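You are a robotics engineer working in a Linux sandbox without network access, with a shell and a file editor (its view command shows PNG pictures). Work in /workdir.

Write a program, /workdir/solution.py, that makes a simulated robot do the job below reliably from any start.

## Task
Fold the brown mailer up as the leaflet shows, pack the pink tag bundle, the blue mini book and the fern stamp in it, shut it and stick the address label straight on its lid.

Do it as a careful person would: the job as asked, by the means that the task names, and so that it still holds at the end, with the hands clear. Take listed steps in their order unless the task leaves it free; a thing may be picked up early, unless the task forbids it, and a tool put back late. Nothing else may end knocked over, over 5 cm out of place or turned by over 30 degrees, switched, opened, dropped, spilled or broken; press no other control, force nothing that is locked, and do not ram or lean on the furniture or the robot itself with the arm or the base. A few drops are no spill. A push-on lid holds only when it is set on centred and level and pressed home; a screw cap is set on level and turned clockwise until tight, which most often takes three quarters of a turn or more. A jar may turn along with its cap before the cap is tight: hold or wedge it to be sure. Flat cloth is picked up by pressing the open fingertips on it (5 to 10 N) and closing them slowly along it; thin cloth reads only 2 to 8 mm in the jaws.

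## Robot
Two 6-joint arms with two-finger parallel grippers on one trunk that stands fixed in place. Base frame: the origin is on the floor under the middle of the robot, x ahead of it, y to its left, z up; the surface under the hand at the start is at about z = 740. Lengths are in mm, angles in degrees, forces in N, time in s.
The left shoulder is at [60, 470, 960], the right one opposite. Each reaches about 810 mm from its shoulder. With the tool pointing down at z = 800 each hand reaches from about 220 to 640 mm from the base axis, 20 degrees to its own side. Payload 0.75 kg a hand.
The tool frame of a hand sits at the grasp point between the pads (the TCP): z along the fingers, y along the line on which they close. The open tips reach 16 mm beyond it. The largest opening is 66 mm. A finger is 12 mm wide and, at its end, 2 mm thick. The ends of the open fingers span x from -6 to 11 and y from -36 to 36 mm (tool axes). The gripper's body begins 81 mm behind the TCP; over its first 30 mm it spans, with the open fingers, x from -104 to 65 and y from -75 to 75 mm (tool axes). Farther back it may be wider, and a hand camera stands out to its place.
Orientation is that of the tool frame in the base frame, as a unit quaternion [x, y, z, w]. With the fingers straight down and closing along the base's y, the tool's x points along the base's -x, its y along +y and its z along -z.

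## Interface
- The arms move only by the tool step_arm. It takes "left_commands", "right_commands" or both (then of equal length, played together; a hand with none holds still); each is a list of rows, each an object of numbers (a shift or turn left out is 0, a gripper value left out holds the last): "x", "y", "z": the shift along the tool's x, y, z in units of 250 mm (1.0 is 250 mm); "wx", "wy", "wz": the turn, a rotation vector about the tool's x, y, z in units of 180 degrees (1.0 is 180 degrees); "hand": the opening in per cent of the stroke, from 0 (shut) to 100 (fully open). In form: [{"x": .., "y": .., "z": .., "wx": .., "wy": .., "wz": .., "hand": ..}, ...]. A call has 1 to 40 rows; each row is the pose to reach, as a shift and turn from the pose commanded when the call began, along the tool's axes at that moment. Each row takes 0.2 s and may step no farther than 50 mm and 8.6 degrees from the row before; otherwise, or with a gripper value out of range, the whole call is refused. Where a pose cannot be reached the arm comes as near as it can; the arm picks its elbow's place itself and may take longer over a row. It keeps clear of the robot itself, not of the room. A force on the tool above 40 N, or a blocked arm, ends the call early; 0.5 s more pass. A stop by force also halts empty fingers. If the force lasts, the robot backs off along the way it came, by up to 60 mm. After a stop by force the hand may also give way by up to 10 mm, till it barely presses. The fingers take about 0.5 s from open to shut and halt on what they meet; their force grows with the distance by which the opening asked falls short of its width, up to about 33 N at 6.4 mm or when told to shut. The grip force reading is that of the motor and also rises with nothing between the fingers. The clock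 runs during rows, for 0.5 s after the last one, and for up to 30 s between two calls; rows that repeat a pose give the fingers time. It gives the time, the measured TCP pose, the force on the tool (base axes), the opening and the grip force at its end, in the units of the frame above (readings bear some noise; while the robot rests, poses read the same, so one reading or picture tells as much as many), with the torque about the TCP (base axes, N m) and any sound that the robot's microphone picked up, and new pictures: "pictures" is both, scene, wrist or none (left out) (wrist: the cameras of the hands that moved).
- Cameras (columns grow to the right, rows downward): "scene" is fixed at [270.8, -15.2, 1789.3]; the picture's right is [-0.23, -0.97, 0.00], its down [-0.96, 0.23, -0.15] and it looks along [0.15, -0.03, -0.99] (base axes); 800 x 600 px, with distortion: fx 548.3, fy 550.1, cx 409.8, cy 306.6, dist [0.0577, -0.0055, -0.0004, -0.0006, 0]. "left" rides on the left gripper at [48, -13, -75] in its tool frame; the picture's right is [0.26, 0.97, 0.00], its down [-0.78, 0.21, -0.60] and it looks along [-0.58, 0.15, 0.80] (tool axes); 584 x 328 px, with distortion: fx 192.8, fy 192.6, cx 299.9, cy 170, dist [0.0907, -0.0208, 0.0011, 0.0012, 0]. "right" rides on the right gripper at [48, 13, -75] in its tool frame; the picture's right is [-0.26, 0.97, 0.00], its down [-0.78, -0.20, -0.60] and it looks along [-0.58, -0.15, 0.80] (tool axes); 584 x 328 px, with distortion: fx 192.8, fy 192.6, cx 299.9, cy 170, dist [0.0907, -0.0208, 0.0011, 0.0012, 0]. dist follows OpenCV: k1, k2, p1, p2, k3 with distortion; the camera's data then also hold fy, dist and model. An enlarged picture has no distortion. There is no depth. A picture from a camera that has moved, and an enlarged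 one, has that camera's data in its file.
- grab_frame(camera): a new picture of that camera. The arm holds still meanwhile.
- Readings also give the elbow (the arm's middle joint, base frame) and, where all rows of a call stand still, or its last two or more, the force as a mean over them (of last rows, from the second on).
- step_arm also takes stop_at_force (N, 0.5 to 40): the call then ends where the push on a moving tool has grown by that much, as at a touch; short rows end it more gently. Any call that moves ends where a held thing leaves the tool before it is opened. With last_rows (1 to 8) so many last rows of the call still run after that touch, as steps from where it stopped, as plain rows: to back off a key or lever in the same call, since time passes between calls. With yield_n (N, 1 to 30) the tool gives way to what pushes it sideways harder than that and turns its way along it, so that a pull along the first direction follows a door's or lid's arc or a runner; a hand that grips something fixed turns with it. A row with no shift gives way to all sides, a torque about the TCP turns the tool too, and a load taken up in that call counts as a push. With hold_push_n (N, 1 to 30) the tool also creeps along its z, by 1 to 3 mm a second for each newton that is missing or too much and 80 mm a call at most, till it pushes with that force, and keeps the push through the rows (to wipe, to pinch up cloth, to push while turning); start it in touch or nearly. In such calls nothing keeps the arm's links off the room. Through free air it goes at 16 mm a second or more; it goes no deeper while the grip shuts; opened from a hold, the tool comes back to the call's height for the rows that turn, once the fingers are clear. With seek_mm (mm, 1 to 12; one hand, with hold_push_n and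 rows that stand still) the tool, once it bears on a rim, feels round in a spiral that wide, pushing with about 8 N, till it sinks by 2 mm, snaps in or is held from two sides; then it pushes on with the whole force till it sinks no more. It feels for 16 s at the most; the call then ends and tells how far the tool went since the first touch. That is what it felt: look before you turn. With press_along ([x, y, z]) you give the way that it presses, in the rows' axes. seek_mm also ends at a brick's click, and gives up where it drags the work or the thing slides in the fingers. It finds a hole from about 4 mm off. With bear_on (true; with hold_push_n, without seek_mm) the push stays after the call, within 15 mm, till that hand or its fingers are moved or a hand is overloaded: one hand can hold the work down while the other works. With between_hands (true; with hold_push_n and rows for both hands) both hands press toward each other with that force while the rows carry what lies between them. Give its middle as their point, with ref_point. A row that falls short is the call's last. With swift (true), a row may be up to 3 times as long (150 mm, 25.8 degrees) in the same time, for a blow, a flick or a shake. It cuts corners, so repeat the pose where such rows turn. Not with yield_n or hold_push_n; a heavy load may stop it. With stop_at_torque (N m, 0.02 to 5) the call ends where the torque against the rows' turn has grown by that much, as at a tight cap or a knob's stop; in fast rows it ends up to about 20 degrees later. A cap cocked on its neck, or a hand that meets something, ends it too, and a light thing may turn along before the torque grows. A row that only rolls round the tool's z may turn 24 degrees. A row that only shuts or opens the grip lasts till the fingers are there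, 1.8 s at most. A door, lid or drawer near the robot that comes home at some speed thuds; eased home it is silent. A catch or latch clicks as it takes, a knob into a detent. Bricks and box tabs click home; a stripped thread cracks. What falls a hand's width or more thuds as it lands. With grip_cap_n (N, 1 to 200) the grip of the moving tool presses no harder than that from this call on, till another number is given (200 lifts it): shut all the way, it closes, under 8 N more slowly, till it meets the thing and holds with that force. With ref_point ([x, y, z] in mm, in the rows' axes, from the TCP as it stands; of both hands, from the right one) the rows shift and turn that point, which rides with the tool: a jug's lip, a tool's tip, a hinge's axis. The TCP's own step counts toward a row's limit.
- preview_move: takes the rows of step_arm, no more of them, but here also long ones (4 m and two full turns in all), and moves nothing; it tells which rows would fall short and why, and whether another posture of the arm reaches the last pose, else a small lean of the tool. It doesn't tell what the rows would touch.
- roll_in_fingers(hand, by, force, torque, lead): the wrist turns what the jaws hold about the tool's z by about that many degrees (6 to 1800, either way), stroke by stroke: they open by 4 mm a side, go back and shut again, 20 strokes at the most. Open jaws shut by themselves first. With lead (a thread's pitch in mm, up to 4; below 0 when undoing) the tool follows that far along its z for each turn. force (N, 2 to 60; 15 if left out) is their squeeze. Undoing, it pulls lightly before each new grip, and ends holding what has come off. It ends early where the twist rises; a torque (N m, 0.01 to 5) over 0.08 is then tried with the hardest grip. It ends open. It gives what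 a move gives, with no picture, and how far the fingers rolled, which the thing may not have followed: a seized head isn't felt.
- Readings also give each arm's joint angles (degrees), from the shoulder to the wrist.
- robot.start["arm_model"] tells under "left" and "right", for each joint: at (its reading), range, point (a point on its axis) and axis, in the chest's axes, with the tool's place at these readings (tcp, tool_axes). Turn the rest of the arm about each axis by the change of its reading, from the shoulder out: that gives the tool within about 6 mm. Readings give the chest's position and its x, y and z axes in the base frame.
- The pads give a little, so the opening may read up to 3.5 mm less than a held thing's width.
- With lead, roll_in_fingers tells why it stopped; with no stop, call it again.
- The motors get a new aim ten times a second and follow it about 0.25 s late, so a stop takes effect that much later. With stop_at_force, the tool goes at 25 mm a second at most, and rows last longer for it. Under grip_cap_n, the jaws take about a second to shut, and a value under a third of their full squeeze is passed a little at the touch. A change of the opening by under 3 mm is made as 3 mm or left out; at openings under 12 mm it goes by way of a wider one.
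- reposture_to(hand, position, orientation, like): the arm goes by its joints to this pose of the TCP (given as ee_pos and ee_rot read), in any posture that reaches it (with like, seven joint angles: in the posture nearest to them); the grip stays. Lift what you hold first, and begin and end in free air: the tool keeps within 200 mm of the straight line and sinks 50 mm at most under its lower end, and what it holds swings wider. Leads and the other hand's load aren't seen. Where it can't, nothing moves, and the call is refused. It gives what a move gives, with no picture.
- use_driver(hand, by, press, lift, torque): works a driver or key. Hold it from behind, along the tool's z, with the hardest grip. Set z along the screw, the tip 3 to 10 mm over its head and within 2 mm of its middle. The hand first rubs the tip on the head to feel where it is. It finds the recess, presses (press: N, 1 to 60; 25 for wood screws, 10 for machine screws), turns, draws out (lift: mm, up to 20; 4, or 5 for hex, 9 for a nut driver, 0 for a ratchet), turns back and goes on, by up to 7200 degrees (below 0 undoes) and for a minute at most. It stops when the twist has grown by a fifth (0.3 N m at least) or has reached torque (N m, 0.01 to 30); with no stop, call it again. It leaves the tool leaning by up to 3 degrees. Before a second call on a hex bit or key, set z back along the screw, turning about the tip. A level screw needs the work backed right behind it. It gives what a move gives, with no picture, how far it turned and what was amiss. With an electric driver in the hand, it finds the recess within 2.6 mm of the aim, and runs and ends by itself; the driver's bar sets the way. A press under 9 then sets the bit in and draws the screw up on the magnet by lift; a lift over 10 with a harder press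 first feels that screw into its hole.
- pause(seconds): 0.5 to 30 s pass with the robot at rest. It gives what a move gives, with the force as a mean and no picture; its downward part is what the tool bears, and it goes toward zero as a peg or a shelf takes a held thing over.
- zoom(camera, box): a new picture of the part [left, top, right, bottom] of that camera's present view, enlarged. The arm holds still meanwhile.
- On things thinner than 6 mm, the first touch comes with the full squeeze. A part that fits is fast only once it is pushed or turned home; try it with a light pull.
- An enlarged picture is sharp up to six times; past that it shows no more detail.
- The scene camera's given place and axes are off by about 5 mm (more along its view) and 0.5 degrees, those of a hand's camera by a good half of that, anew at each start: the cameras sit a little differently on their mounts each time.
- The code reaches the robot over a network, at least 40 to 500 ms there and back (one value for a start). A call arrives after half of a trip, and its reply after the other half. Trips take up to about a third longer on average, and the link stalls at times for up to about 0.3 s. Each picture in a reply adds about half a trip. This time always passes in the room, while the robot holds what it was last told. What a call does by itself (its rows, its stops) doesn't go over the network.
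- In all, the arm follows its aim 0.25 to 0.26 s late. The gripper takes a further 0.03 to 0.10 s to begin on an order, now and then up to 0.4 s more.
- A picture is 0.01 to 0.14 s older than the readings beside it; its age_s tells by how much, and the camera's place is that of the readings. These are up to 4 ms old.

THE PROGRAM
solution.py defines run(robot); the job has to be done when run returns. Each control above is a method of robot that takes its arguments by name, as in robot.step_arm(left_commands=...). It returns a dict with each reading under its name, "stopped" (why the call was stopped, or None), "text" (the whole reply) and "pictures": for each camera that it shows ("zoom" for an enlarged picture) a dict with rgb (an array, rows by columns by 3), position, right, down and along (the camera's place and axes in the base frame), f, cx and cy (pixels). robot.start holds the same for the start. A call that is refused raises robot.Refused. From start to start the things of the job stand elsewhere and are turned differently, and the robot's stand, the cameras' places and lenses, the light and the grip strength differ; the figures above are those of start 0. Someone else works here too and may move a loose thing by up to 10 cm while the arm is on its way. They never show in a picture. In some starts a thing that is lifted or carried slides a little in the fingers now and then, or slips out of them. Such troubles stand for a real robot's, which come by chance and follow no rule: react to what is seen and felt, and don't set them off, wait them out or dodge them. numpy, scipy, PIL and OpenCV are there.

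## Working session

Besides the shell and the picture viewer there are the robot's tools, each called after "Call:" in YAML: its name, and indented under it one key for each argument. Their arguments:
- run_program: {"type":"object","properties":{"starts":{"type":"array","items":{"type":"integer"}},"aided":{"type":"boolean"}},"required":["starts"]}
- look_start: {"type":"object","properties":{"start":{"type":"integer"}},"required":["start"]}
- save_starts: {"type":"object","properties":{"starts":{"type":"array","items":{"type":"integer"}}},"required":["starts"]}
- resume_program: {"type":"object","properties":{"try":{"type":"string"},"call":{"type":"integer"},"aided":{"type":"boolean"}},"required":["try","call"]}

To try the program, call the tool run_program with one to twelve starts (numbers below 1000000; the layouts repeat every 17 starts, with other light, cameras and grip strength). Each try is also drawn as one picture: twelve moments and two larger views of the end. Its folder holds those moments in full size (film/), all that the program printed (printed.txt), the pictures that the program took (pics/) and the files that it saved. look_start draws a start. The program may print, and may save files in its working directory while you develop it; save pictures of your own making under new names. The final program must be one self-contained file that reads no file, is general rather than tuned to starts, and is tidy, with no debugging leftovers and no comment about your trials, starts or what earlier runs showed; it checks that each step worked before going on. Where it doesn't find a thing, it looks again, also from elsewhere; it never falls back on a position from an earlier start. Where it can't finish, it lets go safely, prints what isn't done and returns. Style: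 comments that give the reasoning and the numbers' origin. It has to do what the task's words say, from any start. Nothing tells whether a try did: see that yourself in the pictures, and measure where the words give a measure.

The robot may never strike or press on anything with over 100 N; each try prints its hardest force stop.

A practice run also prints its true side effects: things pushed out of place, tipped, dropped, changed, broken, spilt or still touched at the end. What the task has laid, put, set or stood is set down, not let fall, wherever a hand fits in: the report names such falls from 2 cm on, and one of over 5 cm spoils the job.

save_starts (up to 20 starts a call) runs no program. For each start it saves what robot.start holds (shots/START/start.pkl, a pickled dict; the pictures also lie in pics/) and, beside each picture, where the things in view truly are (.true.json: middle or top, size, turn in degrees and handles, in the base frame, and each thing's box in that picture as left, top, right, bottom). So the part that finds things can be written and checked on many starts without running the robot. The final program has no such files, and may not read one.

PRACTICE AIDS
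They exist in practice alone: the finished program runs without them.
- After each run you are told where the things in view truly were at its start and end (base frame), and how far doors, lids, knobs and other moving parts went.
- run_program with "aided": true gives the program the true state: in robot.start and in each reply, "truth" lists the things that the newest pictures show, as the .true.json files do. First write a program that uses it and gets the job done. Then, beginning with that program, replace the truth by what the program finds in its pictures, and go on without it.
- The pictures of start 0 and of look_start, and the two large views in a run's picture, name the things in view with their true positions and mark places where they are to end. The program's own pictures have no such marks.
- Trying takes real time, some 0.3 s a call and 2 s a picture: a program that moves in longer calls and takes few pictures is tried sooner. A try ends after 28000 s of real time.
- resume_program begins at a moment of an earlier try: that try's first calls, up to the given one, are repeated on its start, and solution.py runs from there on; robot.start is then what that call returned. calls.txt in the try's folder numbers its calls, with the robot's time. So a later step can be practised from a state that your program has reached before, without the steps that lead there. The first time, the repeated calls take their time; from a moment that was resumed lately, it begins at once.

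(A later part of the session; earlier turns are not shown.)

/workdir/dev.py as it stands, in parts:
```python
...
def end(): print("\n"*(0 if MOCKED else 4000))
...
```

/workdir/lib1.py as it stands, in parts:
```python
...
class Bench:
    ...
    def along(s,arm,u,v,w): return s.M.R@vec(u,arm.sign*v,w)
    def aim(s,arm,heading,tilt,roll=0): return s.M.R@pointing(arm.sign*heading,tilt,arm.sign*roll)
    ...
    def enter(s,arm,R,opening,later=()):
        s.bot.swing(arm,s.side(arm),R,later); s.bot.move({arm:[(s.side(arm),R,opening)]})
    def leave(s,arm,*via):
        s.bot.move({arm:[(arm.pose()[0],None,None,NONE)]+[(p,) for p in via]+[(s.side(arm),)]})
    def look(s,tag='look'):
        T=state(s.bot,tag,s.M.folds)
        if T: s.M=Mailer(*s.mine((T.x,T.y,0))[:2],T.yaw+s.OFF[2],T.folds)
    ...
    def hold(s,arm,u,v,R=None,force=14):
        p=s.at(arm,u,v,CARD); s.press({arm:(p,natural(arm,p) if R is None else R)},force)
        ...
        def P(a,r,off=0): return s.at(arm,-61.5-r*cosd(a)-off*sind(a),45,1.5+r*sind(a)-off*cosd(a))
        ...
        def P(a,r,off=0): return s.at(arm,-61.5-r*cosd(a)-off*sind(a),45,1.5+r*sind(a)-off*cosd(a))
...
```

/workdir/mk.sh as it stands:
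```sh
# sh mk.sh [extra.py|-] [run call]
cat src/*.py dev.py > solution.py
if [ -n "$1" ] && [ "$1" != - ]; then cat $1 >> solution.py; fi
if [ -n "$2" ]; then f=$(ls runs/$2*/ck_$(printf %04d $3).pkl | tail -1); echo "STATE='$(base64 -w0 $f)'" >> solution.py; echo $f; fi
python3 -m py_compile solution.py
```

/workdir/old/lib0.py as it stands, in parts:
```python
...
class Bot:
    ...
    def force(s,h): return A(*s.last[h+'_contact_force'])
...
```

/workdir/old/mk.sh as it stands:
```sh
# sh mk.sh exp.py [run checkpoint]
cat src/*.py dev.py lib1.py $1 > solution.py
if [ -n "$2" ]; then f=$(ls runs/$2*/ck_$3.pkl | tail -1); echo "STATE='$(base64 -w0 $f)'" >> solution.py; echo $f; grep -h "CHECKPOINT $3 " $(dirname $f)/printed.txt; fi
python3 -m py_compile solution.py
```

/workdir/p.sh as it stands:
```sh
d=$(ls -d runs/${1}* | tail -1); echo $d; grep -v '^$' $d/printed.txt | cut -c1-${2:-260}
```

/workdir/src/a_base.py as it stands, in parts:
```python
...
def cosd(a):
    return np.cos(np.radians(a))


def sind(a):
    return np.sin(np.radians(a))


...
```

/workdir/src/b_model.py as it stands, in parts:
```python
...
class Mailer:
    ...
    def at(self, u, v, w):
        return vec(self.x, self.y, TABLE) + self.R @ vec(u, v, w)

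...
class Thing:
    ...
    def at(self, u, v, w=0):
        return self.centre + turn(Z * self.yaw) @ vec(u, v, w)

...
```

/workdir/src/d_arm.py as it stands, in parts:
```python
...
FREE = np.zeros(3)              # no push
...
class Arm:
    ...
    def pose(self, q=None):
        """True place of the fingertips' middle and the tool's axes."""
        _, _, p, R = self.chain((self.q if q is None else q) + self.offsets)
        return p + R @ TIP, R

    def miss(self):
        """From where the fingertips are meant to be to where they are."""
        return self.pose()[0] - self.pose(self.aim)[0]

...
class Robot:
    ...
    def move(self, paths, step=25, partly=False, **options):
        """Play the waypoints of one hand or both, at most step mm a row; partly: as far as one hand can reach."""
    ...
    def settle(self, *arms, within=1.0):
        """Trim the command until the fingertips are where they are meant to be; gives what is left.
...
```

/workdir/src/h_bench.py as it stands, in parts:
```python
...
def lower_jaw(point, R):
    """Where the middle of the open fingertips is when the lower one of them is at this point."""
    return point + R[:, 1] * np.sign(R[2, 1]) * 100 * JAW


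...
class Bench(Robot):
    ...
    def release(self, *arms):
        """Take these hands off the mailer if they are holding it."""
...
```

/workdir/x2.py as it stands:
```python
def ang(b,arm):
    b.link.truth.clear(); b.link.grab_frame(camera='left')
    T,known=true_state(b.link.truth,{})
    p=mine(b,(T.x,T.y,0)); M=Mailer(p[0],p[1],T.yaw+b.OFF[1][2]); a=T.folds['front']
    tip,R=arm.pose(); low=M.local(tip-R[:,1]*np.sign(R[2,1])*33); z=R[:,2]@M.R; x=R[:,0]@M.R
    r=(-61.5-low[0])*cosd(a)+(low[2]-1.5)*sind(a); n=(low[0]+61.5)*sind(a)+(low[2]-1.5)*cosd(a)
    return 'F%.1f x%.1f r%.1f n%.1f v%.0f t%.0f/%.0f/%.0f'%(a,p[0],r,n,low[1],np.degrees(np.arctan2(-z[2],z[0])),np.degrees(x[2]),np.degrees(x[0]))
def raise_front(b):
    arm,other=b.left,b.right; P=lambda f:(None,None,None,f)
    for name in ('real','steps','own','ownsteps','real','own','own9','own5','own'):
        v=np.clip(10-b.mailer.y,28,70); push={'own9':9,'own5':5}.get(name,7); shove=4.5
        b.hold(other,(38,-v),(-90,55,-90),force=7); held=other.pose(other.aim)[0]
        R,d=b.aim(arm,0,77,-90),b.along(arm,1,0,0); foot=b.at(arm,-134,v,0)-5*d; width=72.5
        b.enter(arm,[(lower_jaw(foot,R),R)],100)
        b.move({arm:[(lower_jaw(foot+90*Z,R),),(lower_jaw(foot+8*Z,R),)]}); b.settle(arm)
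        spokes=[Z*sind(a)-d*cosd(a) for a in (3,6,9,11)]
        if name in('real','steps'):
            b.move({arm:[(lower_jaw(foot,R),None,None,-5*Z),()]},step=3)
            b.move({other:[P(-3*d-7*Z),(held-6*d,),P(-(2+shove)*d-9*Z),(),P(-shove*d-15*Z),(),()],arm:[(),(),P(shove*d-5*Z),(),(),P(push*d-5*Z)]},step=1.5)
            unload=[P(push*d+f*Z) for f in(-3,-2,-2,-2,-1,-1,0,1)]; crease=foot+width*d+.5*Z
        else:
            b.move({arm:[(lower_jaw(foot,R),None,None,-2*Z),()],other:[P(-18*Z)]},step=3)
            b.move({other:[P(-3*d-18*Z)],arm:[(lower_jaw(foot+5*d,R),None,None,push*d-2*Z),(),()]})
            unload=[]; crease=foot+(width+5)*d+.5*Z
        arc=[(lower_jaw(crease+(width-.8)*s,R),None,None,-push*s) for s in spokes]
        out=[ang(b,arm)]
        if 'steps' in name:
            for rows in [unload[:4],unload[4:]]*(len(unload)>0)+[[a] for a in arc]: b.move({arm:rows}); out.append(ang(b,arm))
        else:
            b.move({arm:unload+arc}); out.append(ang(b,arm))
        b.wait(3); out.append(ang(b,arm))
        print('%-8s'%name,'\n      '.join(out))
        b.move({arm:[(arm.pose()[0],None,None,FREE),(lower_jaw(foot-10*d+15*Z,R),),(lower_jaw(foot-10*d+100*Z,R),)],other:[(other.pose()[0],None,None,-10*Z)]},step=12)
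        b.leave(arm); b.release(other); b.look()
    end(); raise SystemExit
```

Call:
resume_program:
  try: "055_start9"
  call: 112
  aided: true

```text
start 9: the program ran to its end; ended at 730 s after 270 calls; force stops 0; side effects: none; picture: runs/056_start9/film.png
truly, at the start (base frame, mm): brown mailer middle [366.0, -118.0, 741.0], turned -114.0 degrees; pink tag bundle middle [452.0, 308.0, 748.0], turned 137.0 degrees; brown mailer inside top [369.0, -120.0, 743.0], turned -114.0 degrees; blue mini book middle [579.0, 289.0, 748.0], turned 81.0 degrees; fern stamp middle [362.0, 216.0, 748.0], turned 84.0 degrees; address label middle [424.0, -454.0, 815.0], turned -60.0 degrees; brown mailer left inner wall middle [450.0, 73.0, 741.0], turned to 0.0 degrees (shut 90.0, open 0.0); brown mailer left wall top middle [434.0, 37.0, 741.0], turned to 0.0 degrees (shut 90.0, open 0.0); brown mailer left front ear middle [324.0, 28.0, 741.0], turned to -0.0 degrees (shut 90.0, open 0.0); brown mailer left outer wall middle [418.0, 1.0, 741.0], turned to 0.0 degrees (shut 90.0, open 0.0); brown mailer front wall middle [276.0, -79.0, 741.0], turned to 0.0 degrees (shut 90.0, open 0.0); brown mailer left back ear middle [501.0, -50.0, 741.0], turned to 0.0 degrees (shut 90.0, open 0.0); brown mailer right front ear middle [230.0, -187.0, 741.0], turned to -0.0 degrees (shut 90.0, open 0.0); brown mailer right outer wall middle [313.0, -237.0, 741.0], turned to 0.0 degrees (shut 90.0, open 0.0); brown mailer right wall top middle [297.0, -274.0, 741.0], turned to 0.0 degrees (shut 90.0, open 0.0); brown mailer back wall middle [455.0, -158.0, 741.0], turned to -0.0 degrees (shut 90.0, open 0.0)
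truly, at the end (base frame, mm): brown mailer middle [431.0, -74.0, 742.0], turned -97.0 degrees; pink tag bundle middle [452.0, 308.0, 748.0], turned 137.0 degrees; brown mailer inside top [435.0, -75.0, 743.0], turned -97.0 degrees; blue mini book middle [579.0, 289.0, 748.0], turned 81.0 degrees; fern stamp middle [362.0, 216.0, 748.0], turned 84.0 degrees; address label middle [424.0, -454.0, 815.0], turned -60.0 degrees; label feeder middle [457.0, -435.0, 777.0], turned -60.0 degrees; brown mailer right inner wall middle [404.0, -282.0, 742.0], turned to 0.0 degrees (shut 90.0, open 0.0); brown mailer right wall top middle [409.0, -243.0, 742.0], turned to 0.0 degrees (shut 90.0, open 0.0); brown mailer right outer wall middle [414.0, -203.0, 742.0], turned to -0.0 degrees (shut 90.0, open 0.0); brown mailer right front ear middle [320.0, -178.0, 742.0], turned to 0.0 degrees (shut 90.0, open 0.0); brown mailer left inner wall middle [458.0, 133.0, 742.0], turned to -0.0 degrees (shut 90.0, open 0.0); brown mailer left wall top middle [453.0, 94.0, 742.0], turned to -0.0 degrees (shut 90.0, open 0.0); brown mailer left front ear middle [350.0, 55.0, 742.0], turned to 0.0 degrees (shut 90.0, open 0.0); brown mailer right back ear middle [512.0, -203.0, 742.0], turned to 0.0 degrees (shut 90.0, open 0.0); brown mailer left outer wall middle [448.0, 55.0, 742.0], turned to 0.0 degrees (shut 90.0, open 0.0)
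truly, parts that move: brown mailer left inner wall turns from 90 (shut) to 0 (open) degrees: 0 at the start, 0 to 0 on the way, -0 at the end; brown mailer left wall top turns from 90 (shut) to 0 (open) degrees: 0 at the start, 0 to 0 on the way, -0 at the end; brown mailer left front ear turns from 90 (shut) to 0 (open) degrees: -0 at the start, -0 to -0 on the way, 0 at the end; brown mailer left outer wall turns from 90 (shut) to 0 (open) degrees: 0 at the start, 0 to 0 on the way, 0 at the end; brown mailer front wall turns from 90 (shut) to 0 (open) degrees: 0 at the start, 0 to 9.7 on the way, 0.1 at the end; brown mailer left back ear turns from 90 (shut) to 0 (open) degrees: 0 at the start, 0 to 0 on the way, 0 at the end; brown mailer right front ear turns from 90 (shut) to 0 (open) degrees: -0 at the start, -0 to -0 on the way, 0 at the end; brown mailer right outer wall turns from 90 (shut) to 0 (open) degrees: 0 at the start, 0 to 0 on the way, -0 at the end
```

```bash
cd /workdir; sh p.sh 056 150 | grep -v 'moved<\|raise_front\|find_'
```

```text
runs/056_start9
real     F0.1 x406.1 r71.0 n-1.9 v75 t76/-1/-2
      F8.0 x413.1 r70.9 n-1.7 v77 t76/-1/-1
      F8.0 x413.1 r69.8 n-0.6 v77 t76/-1/-1
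steps    F0.1 x410.1 r70.5 n-1.6 v72 t76/-0/-1
      F0.1 x411.1 r71.2 n-1.5 v72 t76/-0/-1
      F0.2 x416.1 r72.5 n-1.3 v70 t75/-1/0
      F3.4 x416.1 r71.0 n-1.8 v71 t76/-1/0
      F5.1 x416.1 r70.4 n-1.2 v72 t76/-1/0
      F7.9 x416.1 r70.6 n-1.0 v72 t76/-1/0
      F9.6 x416.1 r70.2 n-1.3 v72 t76/-1/0
      F9.6 x416.1 r71.6 n-1.5 v71 t76/-1/1
own      F0.0 x416.1 r71.3 n-1.6 v73 t77/-1/-0
      F7.5 x416.1 r70.3 n-1.3 v74 t77/-1/-0
      F7.5 x416.1 r70.3 n-1.3 v74 t77/-1/-0
ownsteps F0.2 x417.1 r70.7 n-1.7 v74 t77/-1/-1
      F1.1 x417.1 r70.2 n-1.9 v74 t76/-1/-0
      F3.3 x418.1 r71.2 n-1.9 v75 t76/-1/-0
      F6.2 x418.1 r71.1 n-1.9 v75 t76/-1/-0
      F7.5 x418.1 r70.9 n-1.7 v75 t76/-1/-1
      F7.6 x418.1 r70.9 n-1.8 v75 t76/-1/-1
real     F0.4 x410.1 r70.6 n-1.9 v74 t77/-1/-1
      F7.9 x416.1 r71.0 n-1.2 v75 t76/-2/-0
      F7.9 x416.1 r71.0 n-1.2 v75 t76/-2/-0
own      F0.3 x415.1 r70.6 n-2.3 v73 t77/-1/-1
      F8.1 x416.1 r71.3 n-2.1 v73 t76/-1/-1
      F8.2 x416.1 r71.3 n-2.2 v73 t76/-1/-1
own9     F0.7 x417.1 r71.6 n-3.1 v71 t76/-1/1
      F8.5 x420.1 r70.9 n-2.7 v72 t76/-1/1
      F8.5 x420.1 r70.9 n-2.7 v72 t76/-1/1
own5     F0.3 x422.1 r71.8 n-2.7 v71 t77/-0/-0
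      F9.4 x422.1 r71.3 n-2.9 v71 t77/-1/-1
      F9.7 x422.1 r71.2 n-1.9 v71 t77/-1/-1
own      F0.0 x422.1 r70.9 n-1.8 v73 t77/-1/-1
      F8.7 x422.1 r70.9 n-1.9 v73 t76/-1/-1
      F8.7 x422.1 r70.7 n-1.0 v73 t76/-1/-1
```

```bash
cd /workdir && python3 - <<'EOF'
s=open('x2.py').read()
s=s[:s.index('def raise_front')]+'''def raise_front(b):
    arm,other=b.left,b.right; P=lambda f:(None,None,None,f)
    for name,top in (('real',48),('real',11),('real',15),('own',48)):
        v=np.clip(10-b.mailer.y,28,70); push=7; shove=4.5
        b.hold(other,(38,-v),(-90,55,-90),force=7); held=other.pose(other.aim)[0]
        R,d=b.aim(arm,0,77,-90),b.along(arm,1,0,0); foot=b.at(arm,-134,v,0)-5*d; width=72.5
        b.enter(arm,[(lower_jaw(foot,R),R)],100)
        b.move({arm:[(lower_jaw(foot+90*Z,R),),(lower_jaw(foot+8*Z,R),)]}); b.settle(arm)
        spokes=[Z*sind(a)-d*cosd(a) for a in range(3,top+1,3)]
        if name in('real','steps'):
            b.move({arm:[(lower_jaw(foot,R),None,None,-5*Z),()]},step=3)
            b.move({other:[P(-3*d-7*Z),(held-6*d,),P(-(2+shove)*d-9*Z),(),P(-shove*d-15*Z),(),()],arm:[(),(),P(shove*d-5*Z),(),(),P(push*d-5*Z)]},step=1.5)
            unload=[P(push*d+f*Z) for f in(-3,-2,-2,-2,-1,-1,0,1)]; crease=foot+width*d+.5*Z
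        else:
            b.move({arm:[(lower_jaw(foot,R),None,None,-2*Z),()],other:[P(-18*Z)]},step=3)
            b.move({other:[P(-3*d-18*Z)],arm:[(lower_jaw(foot+5*d,R),None,None,push*d-2*Z),(),()]})
            unload=[]; crease=foot+(width+5)*d+.5*Z
        arc=[(lower_jaw(crease+(width-.8)*s,R),None,None,-push*s) for s in spokes]
        if name=='real': b.move({arm:unload+arc+[()],other:[()]*len(unload)+[P(shove*(s@d)*d-15*Z) for s in spokes]})
        else: b.move({arm:arc})
        print(name,top,ang(b,arm),arm.miss())
        b.move({arm:[(arm.pose()[0],None,None,FREE),(lower_jaw(foot-10*d+(width*sind(top)+5)*Z,R),),(lower_jaw(foot-10*d+100*Z,R),)],other:[(other.pose()[0],None,None,-10*Z)]},step=12)
        b.leave(arm); b.release(other); b.look()
    end(); raise SystemExit
'''
open('x2.py','w').write(s)
EOF
sh mk.sh x2.py 055_start9 112; sed -n 118,130p runs/055_start9/calls.txt | cut -c1-300
```

```text
runs/055_start9/ck_0112.pkl
118 204.9 s step_arm
119 205.3 s zoom
120 206.0 s zoom
121 209.3 s reposture_to
122 213.6 s step_arm
123 215.4 s step_arm
124 219.0 s step_arm
125 225.1 s step_arm
126 225.5 s grab_frame
127 226.1 s grab_frame
128 226.8 s grab_frame
129 230.5 s step_arm
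130 234.3 s step_arm
```

Call:
resume_program:
  try: "055_start9"
  call: 112
  aided: true

```text
start 9: the program ran to its end; ended at 419 s after 105 calls; force stops 0; side effects: none; picture: runs/057_start9/film.png
truly, at the start (base frame, mm): brown mailer middle [366.0, -118.0, 741.0], turned -114.0 degrees; pink tag bundle middle [452.0, 308.0, 748.0], turned 137.0 degrees; brown mailer inside top [369.0, -120.0, 743.0], turned -114.0 degrees; blue mini book middle [579.0, 289.0, 748.0], turned 81.0 degrees; fern stamp middle [362.0, 216.0, 748.0], turned 84.0 degrees; address label middle [424.0, -454.0, 815.0], turned -60.0 degrees; brown mailer left inner wall middle [450.0, 73.0, 741.0], turned to 0.0 degrees (shut 90.0, open 0.0); brown mailer left wall top middle [434.0, 37.0, 741.0], turned to 0.0 degrees (shut 90.0, open 0.0); brown mailer left front ear middle [324.0, 28.0, 741.0], turned to -0.0 degrees (shut 90.0, open 0.0); brown mailer left outer wall middle [418.0, 1.0, 741.0], turned to 0.0 degrees (shut 90.0, open 0.0); brown mailer front wall middle [276.0, -79.0, 741.0], turned to 0.0 degrees (shut 90.0, open 0.0); brown mailer left back ear middle [501.0, -50.0, 741.0], turned to 0.0 degrees (shut 90.0, open 0.0); brown mailer right front ear middle [230.0, -187.0, 741.0], turned to -0.0 degrees (shut 90.0, open 0.0); brown mailer right outer wall middle [313.0, -237.0, 741.0], turned to 0.0 degrees (shut 90.0, open 0.0); brown mailer right wall top middle [297.0, -274.0, 741.0], turned to 0.0 degrees (shut 90.0, open 0.0); brown mailer back wall middle [455.0, -158.0, 741.0], turned to -0.0 degrees (shut 90.0, open 0.0)
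truly, at the end (base frame, mm): brown mailer middle [423.0, -82.0, 742.0], turned -93.0 degrees; pink tag bundle middle [452.0, 308.0, 748.0], turned 137.0 degrees; brown mailer inside top [427.0, -82.0, 743.0], turned -93.0 degrees; blue mini book middle [579.0, 289.0, 748.0], turned 81.0 degrees; fern stamp middle [362.0, 216.0, 748.0], turned 84.0 degrees; address label middle [424.0, -454.0, 815.0], turned -60.0 degrees; label feeder middle [457.0, -435.0, 777.0], turned -60.0 degrees; brown mailer right inner wall middle [413.0, -291.0, 742.0], turned to -0.0 degrees (shut 90.0, open 0.0); brown mailer right wall top middle [415.0, -251.0, 742.0], turned to 0.0 degrees (shut 90.0, open 0.0); brown mailer right front ear middle [321.0, -194.0, 745.0], turned to 0.0 degrees (shut 90.0, open 0.0); brown mailer left inner wall middle [434.0, 127.0, 742.0], turned to -0.0 degrees (shut 90.0, open 0.0); brown mailer right outer wall middle [417.0, -212.0, 742.0], turned to -0.0 degrees (shut 90.0, open 0.0); brown mailer left wall top middle [432.0, 88.0, 742.0], turned to -0.0 degrees (shut 90.0, open 0.0); brown mailer left front ear middle [333.0, 41.0, 745.0], turned to 0.0 degrees (shut 90.0, open 0.0); brown mailer left outer wall middle [430.0, 48.0, 742.0], turned to 0.0 degrees (shut 90.0, open 0.0); brown mailer right back ear middle [514.0, -204.0, 742.0], turned to 0.0 degrees (shut 90.0, open 0.0)
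truly, parts that move: brown mailer left inner wall turns from 90 (shut) to 0 (open) degrees: 0 at the start, 0 to 0 on the way, -0 at the end; brown mailer left wall top turns from 90 (shut) to 0 (open) degrees: 0 at the start, 0 to 0 on the way, -0 at the end; brown mailer left front ear turns from 90 (shut) to 0 (open) degrees: -0 at the start, -0 to -0 on the way, 0 at the end; brown mailer left outer wall turns from 90 (shut) to 0 (open) degrees: 0 at the start, 0 to 0 on the way, 0 at the end; brown mailer front wall turns from 90 (shut) to 0 (open) degrees: 0 at the start, 0 to 10 on the way, 5.9 at the end; brown mailer left back ear turns from 90 (shut) to 0 (open) degrees: 0 at the start, 0 to 0 on the way, 0 at the end; brown mailer right front ear turns from 90 (shut) to 0 (open) degrees: -0 at the start, -0 to -0 on the way, 0 at the end; brown mailer right outer wall turns from 90 (shut) to 0 (open) degrees: 0 at the start, 0 to 0 on the way, -0 at the end
```

```bash
cd /workdir; sh p.sh 057 150 | grep -v 'moved<\|find_'
```

```text
runs/057_start9
real 48 F0.0 x415.1 r30.2 n49.4 v85 t76/-1/2 [25.8 14.7 -2. ]
141 250s raise_front<fold_box:  @414,-81,-0.8
real 11 F8.5 x418.1 r71.4 n-1.0 v71 t75/-0/0 [10.1  2.7  0.3]
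166 305s raise_front<fold_box:  @418,-81,-1.8
real 15 F10.0 x415.1 r72.2 n-1.8 v75 t76/-1/0 [ 1.2  5.1 -6.1]
191 361s raise_front<fold_box:  @415,-82,-2.8
own 48 F5.8 x416.1 r26.2 n46.1 v88 t76/-1/2 [27.2 18.1 -2.9]
217 417s raise_front<fold_box: F=6 @414,-82,-2.8
```

```bash
cd /workdir && grep -n "def hook" -A32 lib1.py | cut -c1-220; grep -n "def front" -A14 lib1.py | cut -c1-220 | head -40; ls runs/057_start9 runs/057_start9/film
```

```text
50:    def hook(s,arm,edge,d,rad,orient,top,spot,hold_orient,push=4.5,then=None):
51-        bot=s.bot; other=bot.arms[arm.sign>0]; err=lambda a=arm:a.pose()[0]-a.pose(a.aim)[0]; d0=d
52-        for attempt in range(6):
53-            R=s.aim(arm,*orient); d=s.along(arm,*d0,0); e=s.at(arm,*edge,0)-5*d; J=lambda p:jaw(p,R)
54-            s.hold(other,*spot,hold_orient and s.aim(other,*hold_orient),force=7); h=other.pose(other.aim)[0]
55-            s.enter(arm,R,100,[(J(e),R)])
56-            bot.move({arm:[(J(e+90*Z),),(J(e+8*Z),)]}); bot.settle(arm)
57-            bot.move({arm:[(J(e),None,None,-5*Z),()]},step=3); e0=err()
58-            bot.move({other:[(None,None,None,-3*d-7*Z),(h-6*d,),(None,None,None,-(2+push)*d-9*Z),(),(None,None,None,-push*d-14*Z),()],arm:[(),(),(None,None,None,push*d-5*Z)]},step=1.5); e1=err()
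59-            c=e+rad*d; out=lambda a:-d*cosd(a)+Z*sind(a)
60-            bot.move({arm:[(None,None,None,push*d+f*Z) for f in (-3,-2,-2,-2,-1,-1,0,1)]+[(J(c+.5*Z+(rad-.8)*out(a)),None,None,-push*out(a)) for a in range(3,top+1,3)]+[()],
61-                      other:[()]*8+[(None,None,None,-push*cosd(a)*d-14*Z) for a in range(3,top+1,3)]})
62-            ok=-err()@out(top)<12
63-            print('  hook',e0@s.M.R,e1@s.M.R,err()@s.M.R,err(other)@s.M.R); s.rep('hooked')
64-            if ok and then: return then(R)
65-            bot.move({arm:[(arm.pose()[0],None,None,NONE),(J(e-10*d+(rad*sind(top)+5)*Z),),(J(e-10*d+100*Z),)],other:[(other.pose()[0],None,None,-10*Z)]},step=12)
66-            s.leave(arm); s.unhold(other); s.look()
67-            if ok: return
68-        raise Failed('hook')
69-    def front(s,arm,other):
70-        bot=s.bot
71-        s.hook(arm,(-134,28),(1,0),72.5,(0,83,-90),48,(38,22),(-90,55,-90))
72-        s.hold(other,40,60,s.aim(other,-90,55,-90))
73-        R=s.aim(arm,0,80,-90); d=s.along(arm,1,0,0)
74-        def P(a,r,off=0): return s.at(arm,-61.5-r*cosd(a)-off*sind(a),45,1.5+r*sind(a)-off*cosd(a))
75-        def Fo(a,r): return (1.5*(0.45*a+7)/r)*s.along(arm,sind(a),0,cosd(a))
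76-        up=-R[:,2]
77-        bot.move({arm:[(jaw(P(19,80)+70*Z,R),R),(jaw(P(19,80)-12*up,R),)]})
78-        bot.move({arm:[(jaw(P(19,72)-12*up,R),None,None,d)]+[(jaw(P(a,72)-(12+(a-18)/8)*up,R),None,None,Fo(a,72)+d*max(0,1-a/90)) for a in range(24,85,6)]},step=6); s.rep('84',arm)
79-        bot.move({arm:[(jaw(P(a,55,2.5),R),None,None,Fo(a,55)) for a in list(range(95,141,9))+[144]]},step=10); s.rep('144',arm)
80-        bot.settle(arm); bot.link.pause(seconds=12); s.rep('dwell',arm)
81-        bot.move({arm:[(jaw(P(a,55,2.5),R),None,None,NONE) for a in range(135,69,-13)]},step=10)
82-        s.leave(arm,jaw(P(70,55,2.5),R)+70*Z); s.unhold(other); s.M.folds['front']=86; s.look('front up')
69:    def front(s,arm,other):
70-        bot=s.bot
71-        s.hook(arm,(-134,28),(1,0),72.5,(0,83,-90),48,(38,22),(-90,55,-90))
72-        s.hold(other,40,60,s.aim(other,-90,55,-90))
73-        R=s.aim(arm,0,80,-90); d=s.along(arm,1,0,0)
74-        def P(a,r,off=0): return s.at(arm,-61.5-r*cosd(a)-off*sind(a),45,1.5+r*sind(a)-off*cosd(a))
75-        def Fo(a,r): return (1.5*(0.45*a+7)/r)*s.along(arm,sind(a),0,cosd(a))
76-        up=-R[:,2]
77-        bot.move({arm:[(jaw(P(19,80)+70*Z,R),R),(jaw(P(19,80)-12*up,R),)]})
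78-        bot.move({arm:[(jaw(P(19,72)-12*up,R),None,None,d)]+[(jaw(P(a,72)-(12+(a-18)/8)*up,R),None,None,Fo(a,72)+d*max(0,1-a/90)) for a in range(24,85,6)]},step=6); s.rep('84',arm)
79-        bot.move({arm:[(jaw(P(a,55,2.5),R),None,None,Fo(a,55)) for a in list(range(95,141,9))+[144]]},step=10); s.rep('144',arm)
80-        bot.settle(arm); bot.link.pause(seconds=12); s.rep('dwell',arm)
81-        bot.move({arm:[(jaw(P(a,55,2.5),R),None,None,NONE) for a in range(135,69,-13)]},step=10)
82-        s.leave(arm,jaw(P(70,55,2.5),R)+70*Z); s.unhold(other); s.M.folds['front']=86; s.look('front up')
83-    def back(s,arm,other,lid=-30,top=159):
runs/057_start9:
calls.txt
ck_0116.pkl
film
film.png
look_0113.pkl
look_0114.pkl
look_0115.pkl
look_0116.pkl
look_0123.pkl
look_0141.pkl
look_0149.pkl
look_0166.pkl
look_0174.pkl
look_0191.pkl
look_0199.pkl
look_0217.pkl
pics
printed.txt
solution.py
trace.txt

runs/057_start9/film:
00_191s.png
01_193s.png
02_194s.png
03_207s.png
04_230s.png
05_243s.png
06_275s.png
07_292s.png
08_330s.png
09_370s.png
10_391s.png
11_419s.png
```

```bash
cd /workdir && python3 - <<'EOF'
s=open('x2.py').read()
s=s.replace("(('real',48),('real',11),('real',15),('own',48))","(('own',48),)")
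s=s.replace("        else: b.move({arm:arc})\n","        else:\n            for a in arc: b.move({arm:[a]}); print(ang(b,arm),arm.miss(),arm.force.round(),arm.q-arm.aim,arm.way,arm.width)\n")
open('x2.py','w').write(s)
EOF
sh mk.sh x2.py 055_start9 112
```

```text
runs/055_start9/ck_0112.pkl
```

Call:
resume_program:
  try: "055_start9"
  call: 112
  aided: true

```text
start 9: the program ran to its end; ended at 275 s after 60 calls; force stops 0; side effects: none; picture: runs/058_start9/film.png
truly, at the start (base frame, mm): brown mailer middle [366.0, -118.0, 741.0], turned -114.0 degrees; pink tag bundle middle [452.0, 308.0, 748.0], turned 137.0 degrees; brown mailer inside top [369.0, -120.0, 743.0], turned -114.0 degrees; blue mini book middle [579.0, 289.0, 748.0], turned 81.0 degrees; fern stamp middle [362.0, 216.0, 748.0], turned 84.0 degrees; address label middle [424.0, -454.0, 815.0], turned -60.0 degrees; brown mailer left inner wall middle [450.0, 73.0, 741.0], turned to 0.0 degrees (shut 90.0, open 0.0); brown mailer left wall top middle [434.0, 37.0, 741.0], turned to 0.0 degrees (shut 90.0, open 0.0); brown mailer left front ear middle [324.0, 28.0, 741.0], turned to -0.0 degrees (shut 90.0, open 0.0); brown mailer left outer wall middle [418.0, 1.0, 741.0], turned to 0.0 degrees (shut 90.0, open 0.0); brown mailer front wall middle [276.0, -79.0, 741.0], turned to 0.0 degrees (shut 90.0, open 0.0); brown mailer left back ear middle [501.0, -50.0, 741.0], turned to 0.0 degrees (shut 90.0, open 0.0); brown mailer right front ear middle [230.0, -187.0, 741.0], turned to -0.0 degrees (shut 90.0, open 0.0); brown mailer right outer wall middle [313.0, -237.0, 741.0], turned to 0.0 degrees (shut 90.0, open 0.0); brown mailer right wall top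 middle [297.0, -274.0, 741.0], turned to 0.0 degrees (shut 90.0, open 0.0); brown mailer back wall middle [455.0, -158.0, 741.0], turned to -0.0 degrees (shut 90.0, open 0.0)
truly, at the end (base frame, mm): brown mailer middle [422.0, -79.0, 742.0], turned -91.0 degrees; pink tag bundle middle [452.0, 308.0, 748.0], turned 137.0 degrees; brown mailer inside top [426.0, -79.0, 743.0], turned -91.0 degrees; blue mini book middle [579.0, 289.0, 748.0], turned 81.0 degrees; fern stamp middle [362.0, 216.0, 748.0], turned 84.0 degrees; address label middle [424.0, -454.0, 815.0], turned -60.0 degrees; label feeder middle [457.0, -435.0, 777.0], turned -60.0 degrees; brown mailer right inner wall middle [419.0, -288.0, 742.0], turned to -0.0 degrees (shut 90.0, open 0.0); brown mailer right wall top middle [420.0, -248.0, 742.0], turned to -0.0 degrees (shut 90.0, open 0.0); brown mailer right front ear middle [326.0, -195.0, 754.0], turned to 0.0 degrees (shut 90.0, open 0.0); brown mailer left inner wall middle [425.0, 131.0, 742.0], turned to -0.0 degrees (shut 90.0, open 0.0); brown mailer right outer wall middle [420.0, -209.0, 742.0], turned to 0.0 degrees (shut 90.0, open 0.0); brown mailer left wall top middle [424.0, 91.0, 742.0], turned to 0.0 degrees (shut 90.0, open 0.0); brown mailer left front ear middle [329.0, 40.0, 754.0], turned to 0.0 degrees (shut 90.0, open 0.0); brown mailer left outer wall middle [424.0, 51.0, 742.0], turned to 0.0 degrees (shut 90.0, open 0.0); brown mailer right back ear middle [517.0, -197.0, 742.0], turned to 0.0 degrees (shut 90.0, open 0.0)
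truly, parts that move: brown mailer left inner wall turns from 90 (shut) to 0 (open) degrees: 0 at the start, 0 to 0 on the way, -0 at the end; brown mailer left wall top turns from 90 (shut) to 0 (open) degrees: 0 at the start, 0 to 0 on the way, 0 at the end; brown mailer left front ear turns from 90 (shut) to 0 (open) degrees: -0 at the start, -0 to -0 on the way, 0 at the end; brown mailer left outer wall turns from 90 (shut) to 0 (open) degrees: 0 at the start, 0 to 0 on the way, 0 at the end; brown mailer front wall turns from 90 (shut) to 0 (open) degrees: 0 at the start, 0 to 45.3 on the way, 21.1 at the end; brown mailer left back ear turns from 90 (shut) to 0 (open) degrees: 0 at the start, 0 to 0 on the way, 0 at the end; brown mailer right front ear turns from 90 (shut) to 0 (open) degrees: -0 at the start, -0 to -0 on the way, 0 at the end; brown mailer right outer wall turns from 90 (shut) to 0 (open) degrees: 0 at the start, 0 to 0 on the way, 0 at the end
```

```bash
cd /workdir; sh p.sh 058 190 | grep -v 'moved<\|find_'
```

```text
runs/058_start9
F0.1 x412.1 r71.0 n-1.1 v73 t76/-1/-1 [ 0.6  2.3 -3.2] [-11.  -4.  -4.] [ 0.3  0.2  0.4 -1.5 -0.3  0.3] [-1. -1. -1.  1.  1. -1.] 66.0
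F2.1 x412.1 r71.0 n-1.3 v74 t76/-1/-1 [ 0.2  3.  -4.7] [-12.  -2.  -4.] [ 0.3  0.3  0.6 -1.6 -0.4  0.5] [-1. -1. -1.  1.  1. -1.] 66.0
F5.7 x413.1 r71.7 n-1.3 v73 t76/-1/-1 [ 0.2  2.6 -3.8] [-12.  -2.  -5.] [ 0.4  0.3  0.5 -1.6 -0.2  0.5] [-1. -1. -1.  1.  1. -1.] 66.0
F7.4 x413.1 r72.1 n-1.2 v73 t76/-1/-1 [-0.6  2.8 -5.3] [-11.  -0.  -5.] [ 0.4  0.4  0.5 -1.6 -0.3  0.5] [-1. -1. -1.  1.  1. -1.] 66.0
F10.3 x413.1 r71.2 n-1.1 v73 t76/-1/-1 [-0.1  2.6 -5.3] [-12.  -1.  -5.] [ 0.4  0.4  0.5 -1.7 -0.3  0.5] [-1. -1. -1.  1.  1. -1.] 66.0
F12.2 x413.1 r71.5 n-1.2 v74 t76/-1/-1 [-1.   2.8 -6.6] [-12.  -0.  -5.] [ 0.5  0.5  0.6 -1.8 -0.4  0.6] [-1. -1. -1.  1.  1. -1.] 66.0
F14.8 x413.1 r71.2 n-1.6 v74 t76/-1/-1 [-1.4  3.3 -7.5] [-12.   0.  -4.] [ 0.6  0.6  0.6 -1.8 -0.3  0.6] [-1. -1. -1.  1.  1. -1.] 66.0
F20.2 x413.1 r71.1 n-2.2 v74 t76/-1/-1 [-1.1  2.7 -5.2] [-12.   2.  -3.] [ 0.5  0.4  0.4 -1.6 -0.   0.2] [-1. -1. -1.  1.  1. -1.] 66.0
F21.7 x413.1 r71.4 n-0.8 v73 t76/-1/-1 [-1.8  2.5 -5.5] [-12.   0.  -4.] [ 0.6  0.6  0.2 -1.5  0.2  0.2] [-1. -1. -1.  1.  1. -1.] 66.0
F24.2 x413.1 r71.4 n-1.5 v73 t76/-2/-1 [-2.7  2.7 -6.5] [-11.   0.  -2.] [ 0.7  0.6  0.3 -1.5  0.2  0.3] [-1. -1. -1.  1.  1. -1.] 66.0
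F26.8 x413.1 r71.8 n-0.8 v73 t76/-2/-1 [-3.4  2.6 -6. ] [-11.   2.  -2.] [ 0.7  0.5  0.5 -1.6  0.1  0.5] [-1. -1. -1.  1.  1. -1.] 66.0
F30.5 x413.1 r71.3 n-0.6 v73 t76/-1/-1 [-2.8  2.2 -5.2] [-11.   2.  -3.] [ 0.6  0.3  0.6 -1.2 -0.1  0.3] [-1. -1. -1.  1.  1. -1.] 66.0
F34.1 x413.1 r71.5 n-0.9 v73 t76/-1/-1 [-3.   2.4 -4.5] [-11.   3.  -1.] [ 0.6  0.3  0.5 -1.2  0.2  0.2] [-1. -1. -1.  1.  1. -1.] 66.0
F36.8 x413.1 r71.1 n-1.1 v73 t76/-1/-1 [-3.4  2.3 -5. ] [-10.   2.  -1.] [ 0.6  0.4  0.5 -1.2  0.2  0.4] [-1. -1. -1.  1.  1. -1.] 66.0
F42.8 x413.1 r71.1 n-3.3 v73 t76/-1/-1 [-2.7  2.5 -3.4] [-10.   3.  -0.] [ 0.6  0.1  0.7 -1.3  0.   0.5] [-1. -1. -1.  1.  1. -1.] 66.0
F45.3 x413.1 r71.3 n-0.8 v73 t76/-1/-1 [-1.8  2.2 -1.8] [-10.   4.   1.] [ 0.4  0.1  0.3 -1.1  0.3  0.2] [-1. -1. -1.  1.  1. -1.] 66.0
own 48 F45.3 x413.1 r71.3 n-0.8 v73 t76/-1/-1 [-1.8  2.2 -1.8]
172 273s raise_front<fold_box: F=21 @413,-79,-0.8
```

```bash
cd /workdir && grep -n "    def " lib1.py | cut -c1-120; grep -n "def roll" -A32 lib1.py | cut -c1-240; sh p.sh 055_start2 200 | tail -32 | head -22; grep -n roll_strip runs/055_start2/trace.txt | head -12 | cut -c1-200
```

```text
8:    def __init__(s,bot,M,OFF): s.bot,s.M,s.OFF=bot,M,OFF; bot.M=M
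9:    def at(s,arm,u,v,w): return s.M.at(u,arm.sign*v,w)
10:    def along(s,arm,u,v,w): return s.M.R@vec(u,arm.sign*v,w)
11:    def aim(s,arm,heading,tilt,roll=0): return s.M.R@pointing(arm.sign*heading,tilt,arm.sign*roll)
12:    def side(s,arm): return s.at(arm,-10,250,190)
13:    def enter(s,arm,R,opening,later=()):
15:    def leave(s,arm,*via):
17:    def look(s,tag='look'):
20:    def mine(s,p): c=vec(332,-29,0); return turn(Z*s.OFF[2])@(vec(*p)-c)+c+vec(s.OFF[0],s.OFF[1],0)
21:    def ck(s,name): save(s.bot,name,M=s.M,OFF=s.OFF)
22:    def rep(s,tag,arm=None,cam='scene'): rep(s.bot,tag,s.M,arm,cam)
23:    def press(s,spots,force):
29:    def hold(s,arm,u,v,R=None,force=14):
31:    def unhold(s,arm): s.leave(arm,arm.pose()[0]+100*Z)
32:    def drag(s,goal,spot=(98,116),orient=None):
50:    def hook(s,arm,edge,d,rad,orient,top,spot,hold_orient,push=4.5,then=None):
69:    def front(s,arm,other):
74:        def P(a,r,off=0): return s.at(arm,-61.5-r*cosd(a)-off*sind(a),45,1.5+r*sind(a)-off*cosd(a))
75:        def Fo(a,r): return (1.5*(0.45*a+7)/r)*s.along(arm,sind(a),0,cosd(a))
83:    def back(s,arm,other,lid=-30,top=159):
87:        def grip(wall,lid,wing,opening=0,r=38):
98:        def push(a): return (1.5*(0.45*a+7)/73)*s.along(arm,-sind(a),0,cosd(a))-1.0*Z
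99:        def G(a): k=(a-76)/(top-76); return grip(a,-7+(lid+7)*k,-6-4*k)
107:    def refront(s,arm,other,top=147):
111:        def P(a,r,off=0): return s.at(arm,-61.5-r*cosd(a)-off*sind(a),45,1.5+r*sind(a)-off*cosd(a))
112:        def Fo(a,r): return (1.5*(0.45*a+7)/r)*s.along(arm,sind(a),0,cosd(a))
119:    def ear_pose(s,arm,wall,a,lean,t,opening=0,h=42,r=43):
124:    def ear(s,arm,wall,dwell=12,keep=False):
137:    def drop(s,arm):
139:    def back_ear(s,arm,top=125):
141:        def P(a,off=4,back=0):
144:        def F(a): return 0.57*(0.45*a+7)/48*unit(P(a+1)[0]-P(a)[0])
151:    def strip(s,arm,other,hook=True):
153:        def J(v,w,t): R=s.aim(arm,-90,t,-90); return jaw(s.at(arm,-33,v,w),R),R
157:        def G(outer,top,inner,opening=0,r=38):
168:    def D(s,arm,v,w,tilt,o,finger=1):
171:    def path2b(s,arm):
174:    def roll(s,arm,other):
191:    def carry(s,arm,goal):
196:    def unpinch(s,arm):
198:    def shift(s,arm,goal):
202:    def pack(s,arm,t,level):
204:        def H(knob): return pointing(knob+180,82,180)
219:    def flap(s,arm,top=112,dwell=1):
221:        def G(a,o=0,back=0,t=15):
235:    def wing(s,arm,dwell=3):
239:        def P(a,r,o=100,out=0,f=0,lead=0): return Rs[i]@vec(194,sg*(81.7+r*cosd(a)+out),1.5+lead+r*sind(a)-.33*o)+ts
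247:    def steady(s,arm):
251:    def unsteady(s,arm): s.leave(arm,s.at(arm,-22,125,130))
252:    def shut(s,arm):
254:        def lid(a,r,off=0): return s.M.copy({'lid':a}).point('lid',255-r,25*sg,-off)
255:        def flap(a,f,r): return s.M.copy({'lid':a,'flap':f}).point('flap',255+r,25*sg,0)
256:        def span(p,q):
258:        def B(a,f,rl,rf=40,off=0): return span(lid(a,rl,off),flap(a,f,rf))
259:        def A(a,r,pitch): p=lid(a,r); return span(p,p-s.M.R@vec(66*cosd(pitch),0,66*sind(pitch)))
272:    def lab(s,tag,cams=('right','scene')):
276:    def peel(s,arm,c,h,beta=30,psi=35):
278:        def H(h,beta,roll): R0=pointing(h,beta,roll); return turn(R0[:,1]*np.sign(R0[2,1])*psi)@R0
291:    def stick(s,arm,other,v=-20):
304:    def clamp(s,arm,goal=None):
310:    def unclamp(s,arm): s.unpinch(arm)
174:    def roll(s,arm,other):
175-        bot=s.bot; k='RL'[arm.sign>0]; D=lambda *a:s.D(arm,*a); P=s.path2b(arm)
176-        s.leave(arm); s.enter(arm,P[0][1],60,P); bot.move({arm:P[:2]}); bot.move({arm:P[2:]},step=8); s.rep('2b',arm,arm.side)
177-        s.unhold(other); s.look(); s.ck('rolled'+k)
178-        bot.clicks=0
179-        for attempt in range(4):
180-            bot.move({arm:[D(96,29,82,67),D(96,22,89,50)]},step=6); bot.settle(arm); s.rep('2c %.1f'%arm.width,arm,arm.side)
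181-            bot.move({arm:[D(90,20,89-5*(attempt>0),0),(),(),(),(),()]},step=6,grip_cap_n=15 if attempt<2 else 30); s.rep('pinch %.1f'%arm.width,arm,arm.side)
182-            if arm.width<10.2 and not bot.clicks:
183-                p,R,_=D(90,20,89,0)
184-                for dz,f in ((0,8),(2,14),(4,20)):
185-                    bot.move({arm:[(p-dz*Z,R,0,-f*Z),(),()]},step=3,grip_cap_n=10); s.rep('down %.1f'%arm.width,arm,arm.side)
186-                    if bot.clicks: break
187-            if bot.clicks: break
188-            bot.move({arm:[(None,None,None,NONE),D(96,30,80,80),(),()]}); s.look('open')
189-        else: raise Failed('tabs')
190-        s.M.folds.update({'outer '+k:90,'top '+k:80,'inner '+k:100})
191-    def carry(s,arm,goal):
192-        bot=s.bot; p,R=arm.pose(); p0,R0=s.M.local(p),s.M.R.T@R
193-        bot.move({arm:[(p,R,0,-2*Z),(),()]},grip_cap_n=20)
194-        bot.move({arm:[(goal.at(*p0),goal.R@R0,0,-2*Z),(),()]},step=8); s.rep('carried',arm)
195-        s.M=goal.copy(s.M.folds)
196-    def unpinch(s,arm):
197-        bot=s.bot; p,R=arm.pose(); bot.move({arm:[(p,R,0,NONE),()]}); bot.move({arm:[(p,R,45),(),()]},grip_cap_n=200); s.leave(arm,p+90*Z)
198-    def shift(s,arm,goal):
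199-        bot=s.bot; P=[s.D(arm,90,w,89,o,0) for w,o in ((150,45),(45,45),(45,0))]
200-        s.enter(arm,P[0][1],45,P); bot.move({arm:P[:2]}); bot.settle(arm); bot.move({arm:[P[2],(),(),()]},grip_cap_n=20)
201-        s.carry(arm,goal); s.unpinch(arm); s.look()
202-    def pack(s,arm,t,level):
203-        bot=s.bot; c=s.mine(t['centre']); size=t['size']; long=t['yaw']+s.OFF[2]+(90 if size[1]>size[0] else 0); width=min(size[:2])
204-        def H(knob): return pointing(knob+180,82,180)
205-        put=H(s.M.yaw+180); top=CARD+level
206-        way=[(s.M.at(4,200,190),put),(s.M.at(4,0,130),put),(s.M.at(4,0,top+5),put)]
591 1091s moved<hold<build_side: F=86 B=86 FeL=87 BeL=87 oL=48? iL=23? FeR=86 BeR=88 @296,15,-6.8
599 1112s roll_strip<build_side<fold_box: F=86 B=86 FeL=90 BeL=90 oL=90 tL=13 iL=108 FeR=86 BeR=88? @296,15,-6.8
609 1124s roll_strip<build_side<fold_box: F=87 B=86 FeL=89 BeL=89 oL=87 tL=36 iL=105 FeR=85 BeR=88? @296,18,-7.8 tilt 6
619 1137s roll_strip<build_side<fold_box: F=87 B=85 FeL=89 BeL=89 oL=85 tL=39 iL=94 FeR=85 BeR=88? @302,17,-7.8
625 1148s moved<hold<roll_strip: F=87 B=86 lid=-4 FeL=87 BeL=86 oL=64 tL=34 iL=80 FeR=85 BeR=87 @309,-4,-3.8
  FAILED at 625 build_side:1378>roll_strip:1360>hold:940>moved:912
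the mailer has moved; letting go and looking again
639 1167s fold_box: F=88 B=86 lid=-3 FeL=87 BeL=86? oL=52 tL=34 iL=79 FeR=85? BeR=87 @309,-4,-3.8
652 1189s stand<build_side<fold_box: F=87 B=86 lid=-2 FeL=87 BeL=86? oL=51 tL=34 iL=79 FeR=85? BeR=87 @307,-3,-5.8
664 1208s stand<build_side<fold_box: F=88 B=87 lid=-2 FeL=87 BeL=86? oL=51 tL=34 iL=79 FeR=85? BeR=87 @305,-3,-6.8
672 1220s moved<hold<build_side: F=87 B=86 FeL=87 BeL=86? oL=51? tL=34? iL=79? FeR=85 BeR=87 @305,-2,-6.8
680 1238s roll_strip<build_side<fold_box: F=87 B=86 FeL=89 BeL=89 oL=83 tL=33 iL=95 FeR=85 BeR=87? @307,-7,-4.8
690 1251s roll_strip<build_side<fold_box: F=87 B=85 FeL=89 BeL=89 oL=85 tL=39 iL=94 FeR=85 BeR=87? @308,-7,-4.8
700 1262s roll_strip<build_side<fold_box: F=87 B=85 FeL=89 BeL=89 oL=85 tL=40 iL=95 FeR=85 BeR=87? @310,-7,-4.8
708 1275s moved<hold<roll_strip: F=87 B=86 lid=-5 FeL=88 BeL=86 oL=66 tL=35 iL=80 FeR=85 BeR=87 @313,-25,-2.8
  FAILED at 708 build_side:1378>roll_strip:1360>hold:940>moved:912
the mailer has moved; letting go and looking again
722 1294s fold_box: F=87? B=87 lid=-4 FeL=88? BeL=86? oL=52 tL=34 iL=79 FeR=85? BeR=87 @313,-25,-2.8
730 1305s moved<hold<build_side: F=87 B=85 FeL=87 BeL=86 oL=52? tL=34? iL=79? FeR=85 BeR=87 @313,-25,-2.8
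738 1324s roll_strip<build_side<fold_box: F=87 B=85 FeL=89 BeL=88 oL=83 tL=37 iL=89 FeR=85 BeR=87? @312,-26,-2.8
748 1337s roll_strip<build_side<fold_box: F=87 B=85 FeL=89 BeL=89 oL=86 tL=37 iL=98 FeR=85 BeR=87? @314,-26,-4.8
755 1347s roll_strip<build_side<fold_box: F=87 B=85 FeL=89 BeL=89 oL=86 tL=40 iL=95 FeR=85 BeR=87? @322,-26,-4.8
295:593 roll_strip:1333 l tip [-11. 220.  68.] miss [-0.5  0.3  0.8] F [ 0. -2.  3.] w 39.8
296:594 roll_strip:1334 l tip [-10.  67.  41.] miss [ 0.3 -0.5  1.3] F [-3.  4.  2.] w 60.8
299:600 roll_strip:1339 l tip [-10.  76.  25.] miss [ 0.2 -3.6  2.8] F [-2.  3.  4.] w 33.1
303:604 roll_strip:1341 l tip [-9. 93. 20.] miss [0.6 3.1 0.2] F [ 3. -4.  0.] w 7.9
304:605 roll_strip:1345 l tip [-9. 93. 20.] miss [1.4 3.3 0.2] F [ 3. -3.  2.] w 8.5
305:606 roll_strip:1345 l tip [-10.  93.  12.] miss [-0.4  3.4 -5.6] F [ 1. -2. 13.] w 8.8
306:607 roll_strip:1353 l tip [-9. 74. 33.] miss [ 0.8  4.1 -2. ] F [ 4. -6. -4.] w 51.1
307:610 roll_strip:1339 l tip [-10.  82.  21.] miss [-0.4  2.4 -1.6] F [-4.  4.  2.] w 34.7
310:613 roll_strip:1341 l tip [-9. 89. 21.] miss [ 1.  -0.6  1.5] F [ 4. -5. -1.] w 8.5
311:614 roll_strip:1345 l tip [-9. 90. 21.] miss [ 0.8 -0.3  1. ] F [-3.  4. 12.] w 8.5
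312:615 roll_strip:1345 l tip [-9. 90. 21.] miss [ 0.8 -0.3  2.6] F [-2.  3. 19.] w 8.5
313:616 roll_strip:1345 l tip [-9. 90. 15.] miss [ 0.6 -0.2 -1. ] F [-3.  5. 20.] w 8.6
```

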